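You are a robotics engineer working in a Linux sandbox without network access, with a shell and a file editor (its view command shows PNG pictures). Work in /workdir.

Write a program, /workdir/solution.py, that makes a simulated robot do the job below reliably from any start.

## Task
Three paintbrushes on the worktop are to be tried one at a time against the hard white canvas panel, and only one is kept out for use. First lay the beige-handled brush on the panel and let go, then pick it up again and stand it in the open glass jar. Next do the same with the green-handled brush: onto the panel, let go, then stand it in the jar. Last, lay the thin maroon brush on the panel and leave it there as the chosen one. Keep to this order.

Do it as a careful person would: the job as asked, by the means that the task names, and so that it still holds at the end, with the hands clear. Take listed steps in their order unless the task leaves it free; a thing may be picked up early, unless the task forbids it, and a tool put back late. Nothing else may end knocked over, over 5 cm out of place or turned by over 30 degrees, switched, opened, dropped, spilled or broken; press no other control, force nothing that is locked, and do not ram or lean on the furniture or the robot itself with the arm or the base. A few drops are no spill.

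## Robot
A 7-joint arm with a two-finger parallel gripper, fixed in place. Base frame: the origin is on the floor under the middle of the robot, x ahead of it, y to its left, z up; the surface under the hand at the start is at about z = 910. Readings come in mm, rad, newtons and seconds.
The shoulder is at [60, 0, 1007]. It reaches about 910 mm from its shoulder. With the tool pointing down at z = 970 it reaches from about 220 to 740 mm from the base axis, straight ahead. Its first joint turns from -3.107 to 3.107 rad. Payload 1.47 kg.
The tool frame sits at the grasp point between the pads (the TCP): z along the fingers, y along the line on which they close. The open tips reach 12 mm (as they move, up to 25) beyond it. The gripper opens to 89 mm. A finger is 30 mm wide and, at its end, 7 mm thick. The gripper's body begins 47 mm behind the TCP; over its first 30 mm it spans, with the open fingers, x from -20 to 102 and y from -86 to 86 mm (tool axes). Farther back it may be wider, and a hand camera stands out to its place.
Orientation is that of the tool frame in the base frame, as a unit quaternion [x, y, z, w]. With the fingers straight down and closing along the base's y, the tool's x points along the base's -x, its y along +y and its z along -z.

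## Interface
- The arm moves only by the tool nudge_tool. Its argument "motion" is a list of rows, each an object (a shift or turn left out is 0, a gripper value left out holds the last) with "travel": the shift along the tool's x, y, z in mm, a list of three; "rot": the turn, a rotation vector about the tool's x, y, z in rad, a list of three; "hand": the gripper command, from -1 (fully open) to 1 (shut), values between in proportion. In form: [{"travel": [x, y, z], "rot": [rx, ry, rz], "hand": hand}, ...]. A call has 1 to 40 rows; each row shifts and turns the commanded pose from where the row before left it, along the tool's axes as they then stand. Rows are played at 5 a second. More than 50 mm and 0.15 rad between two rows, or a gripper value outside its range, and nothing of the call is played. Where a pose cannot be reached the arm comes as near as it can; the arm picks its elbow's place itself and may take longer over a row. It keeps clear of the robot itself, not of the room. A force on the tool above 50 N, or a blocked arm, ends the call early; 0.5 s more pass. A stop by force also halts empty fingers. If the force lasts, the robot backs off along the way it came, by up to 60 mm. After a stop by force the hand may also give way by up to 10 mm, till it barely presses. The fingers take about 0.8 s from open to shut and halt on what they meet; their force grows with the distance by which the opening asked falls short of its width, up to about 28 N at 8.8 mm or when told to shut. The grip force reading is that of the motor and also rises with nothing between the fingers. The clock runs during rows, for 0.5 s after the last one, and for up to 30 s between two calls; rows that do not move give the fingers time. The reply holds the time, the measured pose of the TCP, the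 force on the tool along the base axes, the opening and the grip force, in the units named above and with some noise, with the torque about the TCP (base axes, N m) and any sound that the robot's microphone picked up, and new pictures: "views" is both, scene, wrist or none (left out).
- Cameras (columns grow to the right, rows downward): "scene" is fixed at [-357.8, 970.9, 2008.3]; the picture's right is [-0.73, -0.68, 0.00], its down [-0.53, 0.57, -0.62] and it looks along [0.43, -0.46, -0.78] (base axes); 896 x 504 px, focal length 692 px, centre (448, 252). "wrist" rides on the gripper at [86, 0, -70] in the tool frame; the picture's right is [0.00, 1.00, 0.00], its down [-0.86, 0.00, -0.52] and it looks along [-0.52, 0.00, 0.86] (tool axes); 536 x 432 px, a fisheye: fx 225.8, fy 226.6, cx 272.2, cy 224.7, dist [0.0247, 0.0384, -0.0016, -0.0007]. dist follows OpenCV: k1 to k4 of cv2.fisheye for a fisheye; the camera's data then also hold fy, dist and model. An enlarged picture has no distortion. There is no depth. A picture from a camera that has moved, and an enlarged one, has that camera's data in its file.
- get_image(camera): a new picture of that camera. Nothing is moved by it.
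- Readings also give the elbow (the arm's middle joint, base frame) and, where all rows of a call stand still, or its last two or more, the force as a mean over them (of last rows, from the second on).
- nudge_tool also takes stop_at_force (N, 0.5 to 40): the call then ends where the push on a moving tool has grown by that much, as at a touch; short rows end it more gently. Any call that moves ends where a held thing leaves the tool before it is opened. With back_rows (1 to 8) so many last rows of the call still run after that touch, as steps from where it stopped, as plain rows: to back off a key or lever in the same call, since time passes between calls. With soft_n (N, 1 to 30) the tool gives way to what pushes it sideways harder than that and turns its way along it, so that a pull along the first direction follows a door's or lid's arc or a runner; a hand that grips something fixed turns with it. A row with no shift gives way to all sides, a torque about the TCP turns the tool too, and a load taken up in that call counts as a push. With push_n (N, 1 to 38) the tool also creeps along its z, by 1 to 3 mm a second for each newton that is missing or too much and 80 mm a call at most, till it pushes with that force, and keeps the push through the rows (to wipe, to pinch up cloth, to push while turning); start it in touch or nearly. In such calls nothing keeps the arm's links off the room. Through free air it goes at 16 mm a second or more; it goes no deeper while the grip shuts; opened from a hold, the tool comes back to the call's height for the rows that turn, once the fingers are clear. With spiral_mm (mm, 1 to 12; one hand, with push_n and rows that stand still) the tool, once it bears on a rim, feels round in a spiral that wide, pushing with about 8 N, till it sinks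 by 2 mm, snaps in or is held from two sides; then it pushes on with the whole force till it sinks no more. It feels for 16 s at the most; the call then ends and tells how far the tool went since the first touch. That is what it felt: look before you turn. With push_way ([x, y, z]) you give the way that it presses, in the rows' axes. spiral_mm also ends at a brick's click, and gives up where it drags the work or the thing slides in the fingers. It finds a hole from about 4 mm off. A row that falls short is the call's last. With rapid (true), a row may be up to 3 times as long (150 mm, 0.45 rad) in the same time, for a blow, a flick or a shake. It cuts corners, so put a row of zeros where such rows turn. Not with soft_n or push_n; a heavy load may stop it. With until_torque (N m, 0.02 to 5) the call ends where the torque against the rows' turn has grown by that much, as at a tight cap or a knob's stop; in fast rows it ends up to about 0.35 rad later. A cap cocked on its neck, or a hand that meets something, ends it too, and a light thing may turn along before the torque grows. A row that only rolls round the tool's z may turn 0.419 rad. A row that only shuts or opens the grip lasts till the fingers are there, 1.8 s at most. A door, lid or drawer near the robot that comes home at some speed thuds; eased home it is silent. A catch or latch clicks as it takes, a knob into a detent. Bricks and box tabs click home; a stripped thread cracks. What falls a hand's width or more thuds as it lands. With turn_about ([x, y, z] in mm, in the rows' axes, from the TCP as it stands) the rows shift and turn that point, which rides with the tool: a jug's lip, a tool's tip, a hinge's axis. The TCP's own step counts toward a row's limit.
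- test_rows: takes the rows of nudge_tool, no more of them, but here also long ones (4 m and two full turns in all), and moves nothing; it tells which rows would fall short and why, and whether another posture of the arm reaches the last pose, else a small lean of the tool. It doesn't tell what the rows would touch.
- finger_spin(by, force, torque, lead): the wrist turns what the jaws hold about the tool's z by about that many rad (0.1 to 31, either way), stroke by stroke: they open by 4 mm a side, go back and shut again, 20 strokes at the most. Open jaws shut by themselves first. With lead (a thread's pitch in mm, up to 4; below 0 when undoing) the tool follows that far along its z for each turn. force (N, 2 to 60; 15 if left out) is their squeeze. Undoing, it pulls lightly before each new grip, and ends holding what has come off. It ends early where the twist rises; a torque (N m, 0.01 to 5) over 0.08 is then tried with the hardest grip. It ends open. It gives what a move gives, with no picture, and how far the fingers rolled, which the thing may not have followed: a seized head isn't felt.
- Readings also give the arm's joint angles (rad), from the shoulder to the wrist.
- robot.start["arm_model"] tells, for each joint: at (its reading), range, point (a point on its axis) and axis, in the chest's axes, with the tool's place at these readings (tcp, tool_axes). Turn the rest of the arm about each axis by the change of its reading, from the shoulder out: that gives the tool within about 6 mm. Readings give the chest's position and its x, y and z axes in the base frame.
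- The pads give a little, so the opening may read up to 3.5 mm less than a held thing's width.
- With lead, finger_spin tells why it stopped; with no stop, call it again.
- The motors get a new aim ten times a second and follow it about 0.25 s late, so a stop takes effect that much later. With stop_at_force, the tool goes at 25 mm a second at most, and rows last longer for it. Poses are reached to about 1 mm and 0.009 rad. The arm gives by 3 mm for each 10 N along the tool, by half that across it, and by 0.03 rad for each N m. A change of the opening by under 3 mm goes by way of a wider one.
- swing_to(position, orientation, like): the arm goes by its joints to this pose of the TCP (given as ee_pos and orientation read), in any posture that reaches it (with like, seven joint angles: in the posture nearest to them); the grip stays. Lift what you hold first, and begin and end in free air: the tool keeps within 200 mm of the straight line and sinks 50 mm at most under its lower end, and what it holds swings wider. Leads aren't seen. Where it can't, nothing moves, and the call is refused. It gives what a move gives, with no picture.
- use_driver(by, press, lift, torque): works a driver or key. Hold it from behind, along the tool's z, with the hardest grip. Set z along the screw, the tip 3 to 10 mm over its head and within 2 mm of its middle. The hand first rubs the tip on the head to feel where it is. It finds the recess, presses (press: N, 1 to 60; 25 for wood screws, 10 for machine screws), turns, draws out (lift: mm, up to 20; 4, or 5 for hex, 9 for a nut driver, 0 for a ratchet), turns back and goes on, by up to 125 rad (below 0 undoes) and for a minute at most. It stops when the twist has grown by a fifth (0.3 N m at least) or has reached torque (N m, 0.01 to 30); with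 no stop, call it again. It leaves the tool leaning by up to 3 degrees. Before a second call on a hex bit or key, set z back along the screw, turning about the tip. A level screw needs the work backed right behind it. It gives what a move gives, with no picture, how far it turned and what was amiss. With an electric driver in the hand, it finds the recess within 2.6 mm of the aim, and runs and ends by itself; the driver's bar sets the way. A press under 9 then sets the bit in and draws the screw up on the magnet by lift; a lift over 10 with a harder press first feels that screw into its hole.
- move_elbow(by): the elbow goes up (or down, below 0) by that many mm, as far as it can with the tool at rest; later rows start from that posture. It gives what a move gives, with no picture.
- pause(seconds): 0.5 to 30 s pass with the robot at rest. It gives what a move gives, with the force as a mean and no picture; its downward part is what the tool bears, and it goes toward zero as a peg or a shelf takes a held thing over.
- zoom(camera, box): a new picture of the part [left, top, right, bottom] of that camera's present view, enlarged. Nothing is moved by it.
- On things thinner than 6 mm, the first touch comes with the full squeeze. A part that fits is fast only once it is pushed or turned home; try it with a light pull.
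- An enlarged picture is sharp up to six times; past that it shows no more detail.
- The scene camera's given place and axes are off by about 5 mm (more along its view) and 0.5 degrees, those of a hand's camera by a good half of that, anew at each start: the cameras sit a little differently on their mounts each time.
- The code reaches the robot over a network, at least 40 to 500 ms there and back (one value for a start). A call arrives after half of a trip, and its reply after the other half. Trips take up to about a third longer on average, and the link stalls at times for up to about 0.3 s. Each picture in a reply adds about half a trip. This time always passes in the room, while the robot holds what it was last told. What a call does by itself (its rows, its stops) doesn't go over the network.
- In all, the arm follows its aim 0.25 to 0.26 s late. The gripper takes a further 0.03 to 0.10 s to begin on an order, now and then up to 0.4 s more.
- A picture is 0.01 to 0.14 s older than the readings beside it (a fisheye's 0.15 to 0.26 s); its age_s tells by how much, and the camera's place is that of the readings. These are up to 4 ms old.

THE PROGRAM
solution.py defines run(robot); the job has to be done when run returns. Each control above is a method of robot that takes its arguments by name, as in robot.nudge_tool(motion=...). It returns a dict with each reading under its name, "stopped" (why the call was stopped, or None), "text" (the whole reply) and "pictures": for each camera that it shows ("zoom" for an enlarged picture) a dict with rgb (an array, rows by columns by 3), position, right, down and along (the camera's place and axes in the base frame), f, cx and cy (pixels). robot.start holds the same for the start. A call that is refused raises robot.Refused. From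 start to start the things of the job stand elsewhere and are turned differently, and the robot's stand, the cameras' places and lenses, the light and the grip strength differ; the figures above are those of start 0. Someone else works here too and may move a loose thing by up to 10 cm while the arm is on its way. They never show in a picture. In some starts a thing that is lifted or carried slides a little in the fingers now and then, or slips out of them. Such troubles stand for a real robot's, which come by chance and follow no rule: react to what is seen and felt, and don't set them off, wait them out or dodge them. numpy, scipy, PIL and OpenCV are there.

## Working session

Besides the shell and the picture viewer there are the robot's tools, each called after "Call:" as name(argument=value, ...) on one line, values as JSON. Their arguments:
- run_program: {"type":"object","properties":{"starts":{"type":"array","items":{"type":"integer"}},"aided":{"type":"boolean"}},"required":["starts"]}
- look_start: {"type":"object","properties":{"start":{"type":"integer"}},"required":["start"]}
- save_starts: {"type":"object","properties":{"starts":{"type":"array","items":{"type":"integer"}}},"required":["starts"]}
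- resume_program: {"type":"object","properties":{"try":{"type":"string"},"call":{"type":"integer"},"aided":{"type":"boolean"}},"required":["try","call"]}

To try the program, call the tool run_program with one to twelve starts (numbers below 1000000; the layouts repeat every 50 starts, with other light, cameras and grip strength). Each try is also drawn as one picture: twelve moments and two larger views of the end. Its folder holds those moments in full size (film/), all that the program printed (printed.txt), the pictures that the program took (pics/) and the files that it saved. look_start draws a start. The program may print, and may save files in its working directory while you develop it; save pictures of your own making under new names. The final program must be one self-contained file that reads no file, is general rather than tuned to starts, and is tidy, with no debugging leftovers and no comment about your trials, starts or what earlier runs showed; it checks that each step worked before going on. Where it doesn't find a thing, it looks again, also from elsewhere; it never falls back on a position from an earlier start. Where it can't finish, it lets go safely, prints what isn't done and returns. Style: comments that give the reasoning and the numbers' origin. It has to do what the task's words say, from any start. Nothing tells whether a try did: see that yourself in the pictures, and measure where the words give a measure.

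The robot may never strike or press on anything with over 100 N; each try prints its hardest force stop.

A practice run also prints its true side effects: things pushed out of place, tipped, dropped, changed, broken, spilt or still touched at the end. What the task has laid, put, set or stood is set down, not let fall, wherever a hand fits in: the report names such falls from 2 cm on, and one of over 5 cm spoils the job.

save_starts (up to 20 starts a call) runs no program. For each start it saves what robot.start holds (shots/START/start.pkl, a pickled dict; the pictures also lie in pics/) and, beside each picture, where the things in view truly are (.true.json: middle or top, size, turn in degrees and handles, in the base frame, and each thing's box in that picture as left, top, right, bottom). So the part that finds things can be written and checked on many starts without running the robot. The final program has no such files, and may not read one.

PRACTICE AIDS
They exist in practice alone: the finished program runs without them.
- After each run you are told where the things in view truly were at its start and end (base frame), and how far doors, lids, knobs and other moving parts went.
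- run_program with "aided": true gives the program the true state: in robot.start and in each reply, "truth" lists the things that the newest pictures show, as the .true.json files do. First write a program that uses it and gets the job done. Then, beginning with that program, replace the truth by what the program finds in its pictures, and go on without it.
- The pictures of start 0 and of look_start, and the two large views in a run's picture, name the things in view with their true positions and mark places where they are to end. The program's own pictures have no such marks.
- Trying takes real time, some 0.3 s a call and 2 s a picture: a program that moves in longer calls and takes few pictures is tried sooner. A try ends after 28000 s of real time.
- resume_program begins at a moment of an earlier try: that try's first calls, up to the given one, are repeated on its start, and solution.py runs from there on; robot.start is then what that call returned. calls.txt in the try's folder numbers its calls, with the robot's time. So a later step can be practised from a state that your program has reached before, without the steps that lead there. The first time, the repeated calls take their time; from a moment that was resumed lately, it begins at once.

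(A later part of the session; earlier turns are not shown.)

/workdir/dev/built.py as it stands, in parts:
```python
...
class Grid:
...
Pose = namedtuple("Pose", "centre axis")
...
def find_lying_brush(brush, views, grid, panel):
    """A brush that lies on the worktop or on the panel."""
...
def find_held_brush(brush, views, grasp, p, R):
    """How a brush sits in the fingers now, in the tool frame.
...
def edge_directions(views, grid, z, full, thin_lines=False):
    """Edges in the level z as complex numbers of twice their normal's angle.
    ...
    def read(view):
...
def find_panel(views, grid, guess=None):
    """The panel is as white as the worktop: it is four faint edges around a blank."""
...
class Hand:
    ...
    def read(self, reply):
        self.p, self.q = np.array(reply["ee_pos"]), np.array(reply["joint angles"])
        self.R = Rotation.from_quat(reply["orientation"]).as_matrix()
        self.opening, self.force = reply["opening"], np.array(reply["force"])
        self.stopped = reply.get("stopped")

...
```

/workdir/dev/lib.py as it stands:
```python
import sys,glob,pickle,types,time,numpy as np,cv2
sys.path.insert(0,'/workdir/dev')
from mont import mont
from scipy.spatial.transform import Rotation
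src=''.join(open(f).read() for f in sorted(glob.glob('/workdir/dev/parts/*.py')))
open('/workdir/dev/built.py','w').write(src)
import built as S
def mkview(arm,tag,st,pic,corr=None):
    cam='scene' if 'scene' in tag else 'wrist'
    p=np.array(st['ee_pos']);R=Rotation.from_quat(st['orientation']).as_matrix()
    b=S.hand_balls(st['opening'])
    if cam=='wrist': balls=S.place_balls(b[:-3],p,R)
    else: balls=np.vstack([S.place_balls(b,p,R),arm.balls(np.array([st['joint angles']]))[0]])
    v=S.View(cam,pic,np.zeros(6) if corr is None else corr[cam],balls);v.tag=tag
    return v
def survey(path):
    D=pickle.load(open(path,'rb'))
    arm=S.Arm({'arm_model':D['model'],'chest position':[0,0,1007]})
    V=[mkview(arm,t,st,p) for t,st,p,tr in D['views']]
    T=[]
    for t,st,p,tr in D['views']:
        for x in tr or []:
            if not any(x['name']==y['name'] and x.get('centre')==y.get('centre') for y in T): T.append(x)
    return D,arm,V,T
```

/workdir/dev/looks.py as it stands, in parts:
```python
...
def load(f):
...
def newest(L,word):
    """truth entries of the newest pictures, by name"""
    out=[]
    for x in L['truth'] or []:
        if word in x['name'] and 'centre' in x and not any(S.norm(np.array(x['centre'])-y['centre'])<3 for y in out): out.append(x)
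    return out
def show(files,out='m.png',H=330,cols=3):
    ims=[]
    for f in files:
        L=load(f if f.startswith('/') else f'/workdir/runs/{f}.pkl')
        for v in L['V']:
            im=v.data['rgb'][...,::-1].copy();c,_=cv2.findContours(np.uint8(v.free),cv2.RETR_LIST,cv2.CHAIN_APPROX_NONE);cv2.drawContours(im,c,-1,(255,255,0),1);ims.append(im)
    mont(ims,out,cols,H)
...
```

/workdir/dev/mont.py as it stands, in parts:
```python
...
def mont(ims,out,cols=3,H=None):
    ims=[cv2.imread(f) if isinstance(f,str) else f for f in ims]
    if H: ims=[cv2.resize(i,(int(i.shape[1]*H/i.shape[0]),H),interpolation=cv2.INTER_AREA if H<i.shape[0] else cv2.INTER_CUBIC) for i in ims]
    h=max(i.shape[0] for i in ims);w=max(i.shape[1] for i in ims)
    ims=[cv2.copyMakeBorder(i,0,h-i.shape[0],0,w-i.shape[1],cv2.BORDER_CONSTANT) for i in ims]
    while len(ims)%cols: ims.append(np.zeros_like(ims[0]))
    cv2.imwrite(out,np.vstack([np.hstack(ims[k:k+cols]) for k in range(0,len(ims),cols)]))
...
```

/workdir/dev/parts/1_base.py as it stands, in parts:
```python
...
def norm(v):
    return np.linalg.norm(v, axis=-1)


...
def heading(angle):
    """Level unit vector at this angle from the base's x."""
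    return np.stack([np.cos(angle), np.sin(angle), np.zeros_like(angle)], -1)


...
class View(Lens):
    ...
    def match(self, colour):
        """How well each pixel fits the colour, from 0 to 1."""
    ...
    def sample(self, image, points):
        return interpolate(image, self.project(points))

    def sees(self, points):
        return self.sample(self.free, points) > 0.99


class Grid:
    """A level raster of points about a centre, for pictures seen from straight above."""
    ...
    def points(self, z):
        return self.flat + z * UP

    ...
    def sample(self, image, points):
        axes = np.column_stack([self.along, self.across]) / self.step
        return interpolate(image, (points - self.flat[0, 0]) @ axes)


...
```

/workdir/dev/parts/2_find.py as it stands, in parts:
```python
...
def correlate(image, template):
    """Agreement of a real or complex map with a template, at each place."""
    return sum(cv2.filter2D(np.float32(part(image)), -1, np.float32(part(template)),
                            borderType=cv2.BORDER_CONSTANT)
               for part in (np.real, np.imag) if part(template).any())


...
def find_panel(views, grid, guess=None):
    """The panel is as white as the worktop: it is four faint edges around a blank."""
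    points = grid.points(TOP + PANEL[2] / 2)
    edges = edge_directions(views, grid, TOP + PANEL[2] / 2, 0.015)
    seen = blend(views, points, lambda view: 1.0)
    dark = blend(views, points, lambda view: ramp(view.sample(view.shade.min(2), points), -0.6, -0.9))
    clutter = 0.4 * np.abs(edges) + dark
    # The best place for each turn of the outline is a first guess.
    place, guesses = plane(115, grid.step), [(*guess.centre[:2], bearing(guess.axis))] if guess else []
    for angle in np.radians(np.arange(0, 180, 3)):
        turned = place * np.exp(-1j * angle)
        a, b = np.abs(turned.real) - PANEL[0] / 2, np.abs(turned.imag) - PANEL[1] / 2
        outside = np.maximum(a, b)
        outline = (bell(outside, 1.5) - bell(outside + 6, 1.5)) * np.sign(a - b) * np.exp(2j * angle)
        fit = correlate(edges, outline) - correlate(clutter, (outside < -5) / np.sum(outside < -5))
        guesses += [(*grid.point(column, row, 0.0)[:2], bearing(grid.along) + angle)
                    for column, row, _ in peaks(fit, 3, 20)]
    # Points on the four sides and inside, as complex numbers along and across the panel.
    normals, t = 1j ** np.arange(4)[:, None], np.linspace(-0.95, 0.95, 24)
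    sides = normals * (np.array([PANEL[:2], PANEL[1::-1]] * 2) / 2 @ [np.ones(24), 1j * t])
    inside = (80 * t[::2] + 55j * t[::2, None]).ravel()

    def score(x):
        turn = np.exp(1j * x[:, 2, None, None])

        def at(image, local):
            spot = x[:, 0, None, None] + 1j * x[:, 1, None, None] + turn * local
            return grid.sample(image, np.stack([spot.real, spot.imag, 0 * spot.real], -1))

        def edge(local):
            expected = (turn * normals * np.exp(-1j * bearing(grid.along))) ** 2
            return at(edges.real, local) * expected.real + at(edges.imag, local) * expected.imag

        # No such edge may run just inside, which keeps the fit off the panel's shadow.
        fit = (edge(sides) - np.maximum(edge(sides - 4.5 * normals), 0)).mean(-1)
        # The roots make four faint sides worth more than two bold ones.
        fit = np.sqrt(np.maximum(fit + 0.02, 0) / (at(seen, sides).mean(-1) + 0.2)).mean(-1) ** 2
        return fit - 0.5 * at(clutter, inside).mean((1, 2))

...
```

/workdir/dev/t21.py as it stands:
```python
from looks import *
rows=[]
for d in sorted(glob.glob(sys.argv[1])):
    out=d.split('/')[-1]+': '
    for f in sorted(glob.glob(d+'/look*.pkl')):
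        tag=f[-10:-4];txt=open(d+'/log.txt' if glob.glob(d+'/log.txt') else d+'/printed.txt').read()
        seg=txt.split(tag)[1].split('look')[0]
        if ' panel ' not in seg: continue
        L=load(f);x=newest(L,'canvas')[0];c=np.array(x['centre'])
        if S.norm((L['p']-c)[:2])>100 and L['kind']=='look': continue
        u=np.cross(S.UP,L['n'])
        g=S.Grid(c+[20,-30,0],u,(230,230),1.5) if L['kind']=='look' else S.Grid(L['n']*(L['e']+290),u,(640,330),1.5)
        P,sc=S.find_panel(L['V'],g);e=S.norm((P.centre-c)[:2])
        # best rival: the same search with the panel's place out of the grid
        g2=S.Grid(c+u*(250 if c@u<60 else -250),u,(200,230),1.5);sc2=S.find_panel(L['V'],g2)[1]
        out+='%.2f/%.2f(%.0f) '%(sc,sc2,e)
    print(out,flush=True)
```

```bash
cd /workdir/dev; cat > t22.py <<'E'
from looks import *
import re
B={b.name[:5]:b for b in (S.BEIGE_BRUSH,S.GREEN_BRUSH,S.MAROON_BRUSH)}
for d in sorted(glob.glob(sys.argv[1])):
    outs={'lying':'','held':''};grasp=None
    txt=open(d+'/log.txt' if glob.glob(d+'/log.txt') else d+'/printed.txt').read()
    for f in sorted(glob.glob(d+'/look*.pkl'))[1:]:
        tag=f[-10:-4];seg=txt.split(tag)[1].split('look')[0]
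        m=re.search(r'(lying|held)_brush (\w+)',seg)
        if not m: continue
        L=load(f);b=B[m.group(2)];u=np.cross(S.UP,L['n'])
        T=[x for x in newest(L,'paintbrush') if ('maroon' in x['name'])==(b is S.MAROON_BRUSH)]
        if m.group(1)=='lying':
            grasp=None
            x=min(T[:2],key=lambda x:S.norm(L['p']-x['centre']));c=np.array(x['centre'])
            pn=newest(L,'canvas')[0];P=S.Pose(np.array(pn['centre']),S.heading(np.radians(pn['yaw']+90)))
            p,q=S.find_lying_brush(b,L['V'],S.Grid(c+[20,-30,0],u,(230,230),1.5),P)
            e=p.centre-c;outs['lying']+='%s%.2f(%.0f,%.0f) '%(b.name[0],q,e@p.axis,e@np.cross(S.UP,p.axis))
        else:
            if grasp is None: grasp=S.Pose(*L['grasp']);outs['held']+='| '
            g,q=S.find_held_brush(b,L['V'],grasp,L['p'],L['R'])
            c=L['p']+L['R']@g.centre;x=min(T[:2],key=lambda x:S.norm(c-x['centre']));e=(c-x['centre'])@L['R']
            outs['held']+='%s%.2f(%.0f,%.0f,p%.0f) '%(b.name[0],q,e@g.axis,e@np.cross([0,1,0],g.axis),np.degrees(np.cross(grasp.axis,g.axis)[1]))
    print(d.split('/')[-1]);print('   L',outs['lying']);print('   H',outs['held'],flush=True)
E
time python t22.py '/workdir/runs/00[78]_*'
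```

```text
007_start0
   L b0.87(-4,2) b0.71(-6,2) b0.92(-3,1) b0.87(-1,-0) b0.89(-1,-0) g0.89(0,1) g0.78(4,2) g0.91(1,1) g0.86(0,-0) g0.86(1,-0) m0.73(3,0) m0.60(4,1) m0.91(2,0) 
   H | b0.53(-3,3,p1) b0.63(-6,-1,p-1) b0.68(-5,-1,p-1) | b0.75(-3,2,p0) b0.68(2,-1,p2) | g0.86(-38,7,p-11) g0.77(5,-0,p2) g0.80(-1,-4,p1) | g0.79(1,3,p1) g0.71(0,-1,p1) | m0.78(-16,8,p-10) m0.91(-16,9,p-10) m0.87(-16,5,p-6) 
008_start1
   L b0.78(1,-0) b0.64(-2,-1) b0.88(-1,1) b0.90(-0,1) b0.82(0,1) g0.91(1,0) g0.87(1,0) 
   H | b0.31(1,2,p2) b0.47(-3,-1,p-1) b0.53(-1,-0,p1) | b0.69(-0,1,p1) b0.76(-1,-2,p0) | g0.68(-1,-2,p-1) g0.75(1,-1,p1) g0.77(-2,-0,p-1) g0.76(1,-2,p1) g0.75(1,0,p1) g0.76(1,-2,p1) g0.81(-1,-0,p-1) 
008_start10
   L b0.82(-2,-2) b0.70(-3,-0) 
   H | b0.73(-51,-7,p11) b0.52(-50,-8,p8) b0.47(1,-1,p1) 
008_start2
   L b0.86(-3,-0) b0.75(-4,0) b0.89(-3,0) b0.86(-3,0) b0.76(-4,0) b0.82(-3,-2) b0.84(1,-0) b0.90(0,-1) 
   H | b0.48(-1,2,p3) b0.60(-3,-1,p-1) b0.66(-2,-0,p0) | b0.76(-0,0,p-0) b0.64(1,-1,p1) 
008_start4
   L b0.80(21,1) b0.80(21,1) b0.80(-0,2) b0.81(20,2) b0.76(-1,2) b0.92(-2,-0) b0.94(-2,-1) b0.86(-4,-1) g0.78(-43,-1) g0.62(-67,3) g0.91(-1,-1) 
   H | b0.60(2,2,p-1) b0.62(-1,3,p-0) b0.64(-0,2,p-0) | b0.72(-1,-1,p0) b0.75(-1,-1,p-1) | g0.64(-1,-1,p1) g0.74(0,-1,p1) g0.74(-0,-1,p1) 
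008_start6
   L b0.90(-2,-1) b0.88(-2,-1) 
   H | b0.71(-2,0,p-0) b0.73(-3,-0,p-1) b0.69(-3,-1,p-0) b0.73(-2,0,p-0) b0.64(-3,-2,p-1) 
008_start7
   L b0.93(-1,1) b0.86(-0,1) b0.91(0,2) b0.94(0,1) b0.93(-0,1) 
   H | b0.66(-2,3,p1) b0.64(-2,3,p1) b0.61(-1,3,p1) | b0.82(-0,1,p0) b0.92(-34,8,p-7) 
real	0m33.844s
user	0m33.673s
sys	0m0.515s
```

```bash
cd /workdir/dev; cat > t23.py <<'E'
from looks import *
ims=[]
for f in sys.argv[1:]:
    L=load(f'/workdir/runs/{f}.pkl');x=newest(L,'canvas')[0];c=np.array(x['centre']);u=np.cross(S.UP,L['n']);V=L['V']
    g=S.Grid(c+[20,-30,0],u,(230,230),1.5);pts=g.points(912.)
    P,sc=S.find_panel(V,g)
    for v in V:
        a=np.clip(np.exp(v.sample(v.shade,pts))*200*v.sees(pts)[...,None],0,255).astype(np.uint8)[...,::-1].copy();ims.append(a)
    E=S.edge_directions(V,g,912.,0.015);b=cv2.cvtColor(np.clip(np.abs(E)*300,0,255).astype(np.uint8),cv2.COLOR_GRAY2BGR)
    e=np.cross(S.UP,P.axis);q=[P.centre+i*89*P.axis+j*63.5*e-g.flat[0,0] for i,j in((1,1),(1,-1),(-1,-1),(-1,1))]
    cv2.polylines(b,[np.int32([[p@g.along/1.5,p@g.across/1.5] for p in q])],True,(0,0,255));ims.append(b)
mont(ims,'m.png',4,380)
E
python t23.py 008_start6/look04 008_start1/look19 008_start7/look04
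```

```text
(no output)
```

View /workdir/dev/m.png

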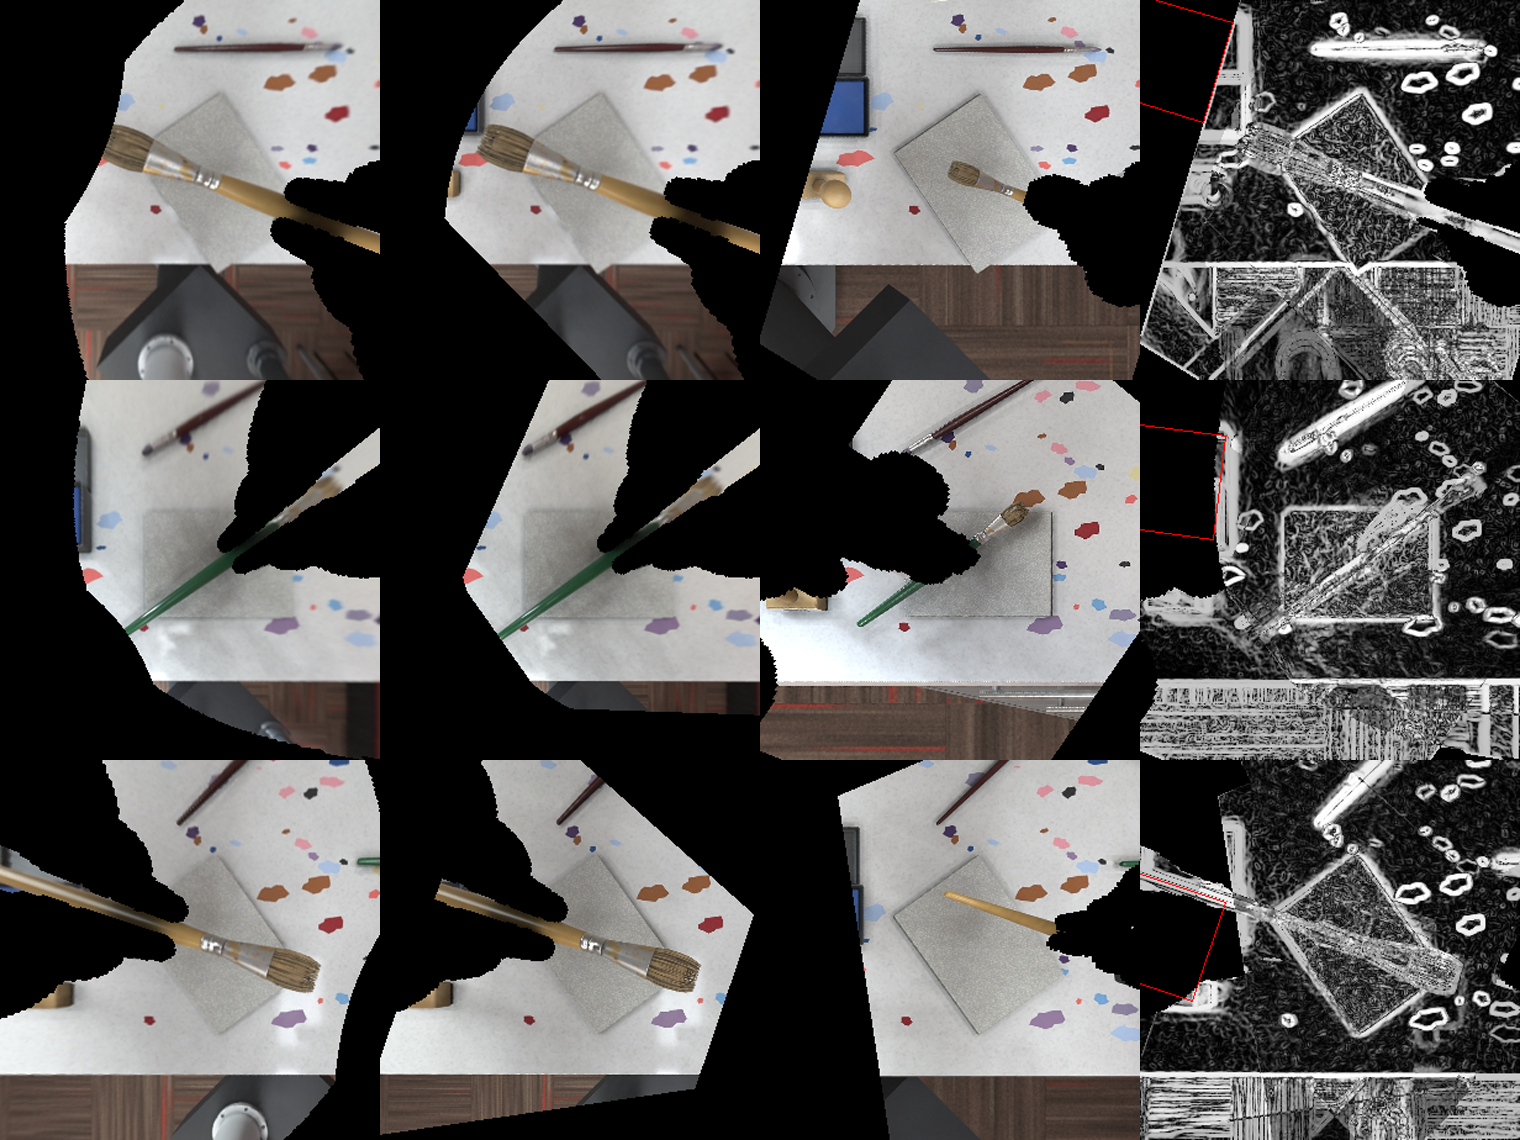

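```bash
cd /workdir/dev; python - <<'E'
s=open('parts/2_find.py').read()
s=s.replace("    clutter = 0.4 * np.abs(edges) + dark\n","    blank = (seen > 0) * np.maximum(1 - 0.6 * np.abs(edges) - dark, 0)\n")
s=s.replace("fit = correlate(edges, outline) - correlate(clutter, (outside < -5) / np.sum(outside < -5))","fit = correlate(edges, outline) * correlate(blank, (outside < -5) / np.sum(outside < -5))")
s=s.replace("np.maximum(fit + 0.02, 0)","np.maximum(fit, 0)")
s=s.replace("return fit - 0.5 * at(clutter, inside).mean((1, 2))","return fit * at(blank, inside).mean((1, 2))")
open('parts/2_find.py','w').write(s)
E
python t21.py '/workdir/runs/00[78]_*' & 
grep -A3 -E "look(01|02|15|16)$" ../runs/008_start4/log.txt | grep -E "lying|look"; python looks.py 007_start0/look13 007_start0/look25 008_start10/look03 008_start7/look10; wait
```

```text
  62.9   look01
  62.9   lying_brush beige 0.40 [322 341 917] yaw -97 tilt 0 err [-1 2 -0] yaw 83 tilt 0
  68.5   look02
  68.5   lying_brush beige 0.42 [322 340 917] yaw -96 tilt 0 err [-1 1 -0] yaw 83 tilt 0
  71.6   look03
  71.6   lying_brush beige 0.63 [321 337 917] yaw 82 tilt 0 err [-2 -2 -0] yaw 83 tilt 0
 182.3   look15
 182.3   lying_brush green 0.62 [439 372 917] yaw 91 tilt 0 err [-1 4 -0] yaw 90 tilt 0
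 185.4   look16
 185.4   lying_brush green 0.57 [440 367 917] yaw 90 tilt 0 err [-0 -1 -0] yaw 90 tilt 0
007_start0: 0.31/0.08(2) 0.23/0.08(2) 0.20/0.09(3) 0.23/0.09(2) 0.23/0.08(2) 0.24/0.06(3) 0.24/0.10(2) 0.29/0.09(2) 0.30/0.07(2) 0.30/0.13(3) 
008_start1: 0.31/0.07(3) 0.23/0.09(1) 0.20/0.08(1) 0.24/0.09(1) 0.23/0.11(3) 0.19/0.08(3) 0.21/0.11(4) 0.20/0.10(4) 
008_start10: 0.31/0.10(5) 0.21/0.10(3) 
008_start2: 0.42/0.10(3) 0.27/0.10(3) 0.28/0.08(3) 0.25/0.09(4) 
008_start4: 0.38/0.07(2) 0.28/0.06(2) 0.22/0.05(2) 0.24/0.06(2) 0.24/0.06(3) 0.23/0.07(3) 0.24/0.06(1) 
008_start6: 0.32/0.11(2) 0.18/0.07(4) 0.16/0.07(2) 
008_start7: 0.33/0.08(4) 0.24/0.06(3) 0.21/0.11(3) 0.26/0.06(3) 
```

View /workdir/dev/m.png

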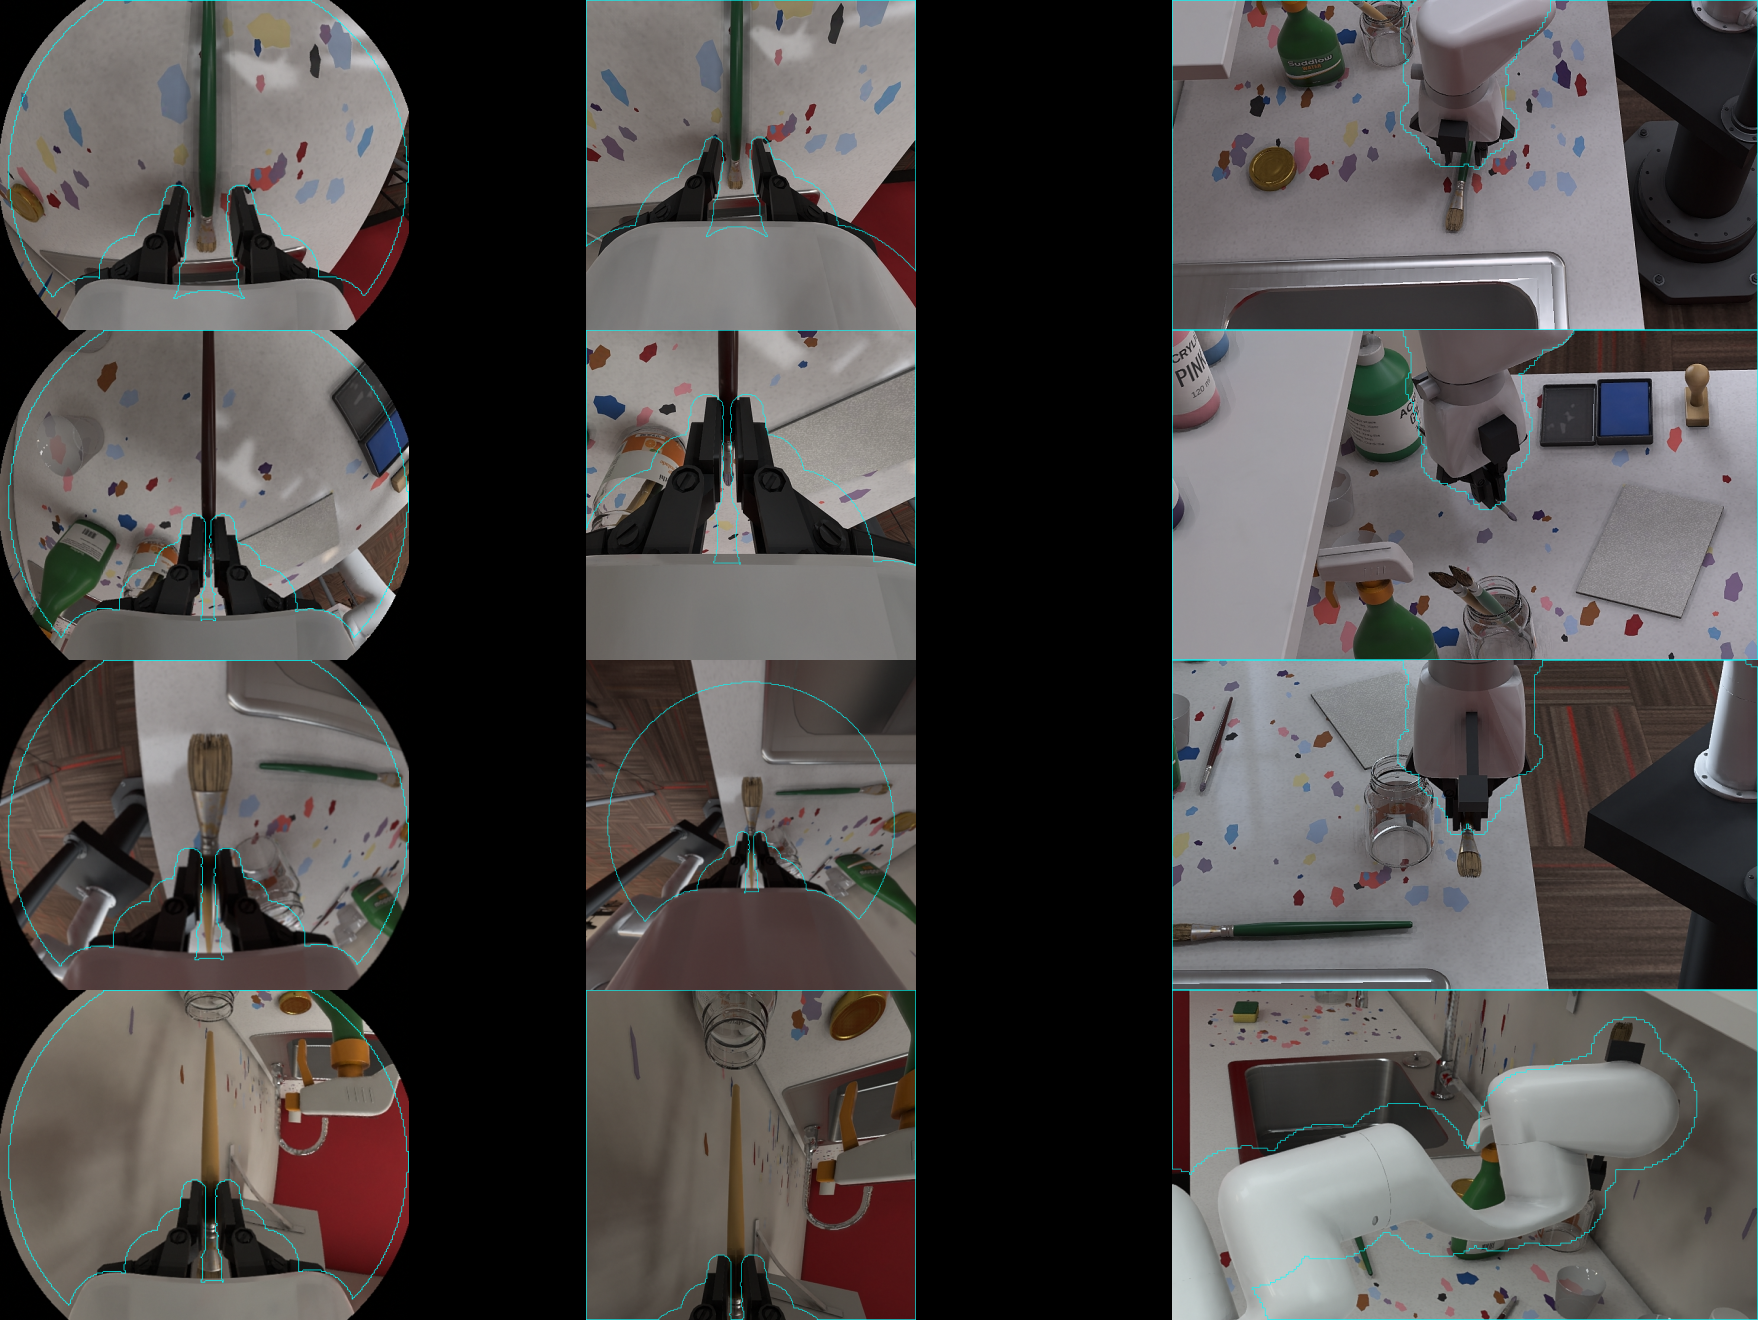

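```bash
cd /workdir/dev; cat > t24.py <<'E'
from looks import *
ims=[]
for f,b in (('008_start4/look01',S.BEIGE_BRUSH),('008_start4/look15',S.GREEN_BRUSH)):
    L=load(f'/workdir/runs/{f}.pkl')
    print([(x['centre'],x['yaw']) for x in newest(L,'flat')],L['p'])
    for v in L['V'][::2]:
        ims+=[v.data['rgb'][...,::-1],cv2.cvtColor(np.uint8(v.match(b.colour)*255*v.free),cv2.COLOR_GRAY2BGR)]
    p,q=S.find_lying_brush(b,L['V'],S.Grid(L['p'],np.cross(S.UP,L['n']),(230,230),1.5),None);print(p,q)
mont([cv2.resize(i,(440,330),interpolation=cv2.INTER_AREA) for i in ims],'m.png',4)
E
python t24.py
```

```text
[([323.0, 339.0, 917.0], 83.0), ([440.0, 368.0, 917.0], 90.0)] [ 329.2  375.4 1026.2]
Pose(centre=array([321.38968577, 339.84483841, 916.8       ]), axis=array([0.13181177, 0.99127476, 0.        ])) 0.9114521947400324
[([557.0, 165.0, 1023.0], 76.0), ([440.0, 368.0, 917.0], 90.0)] [ 440.3  389.1 1026. ]
Pose(centre=array([439.88469115, 366.43914986, 916.8       ]), axis=array([1.16984135e-04, 9.99999993e-01, 0.00000000e+00])) 0.8999609219825874
```

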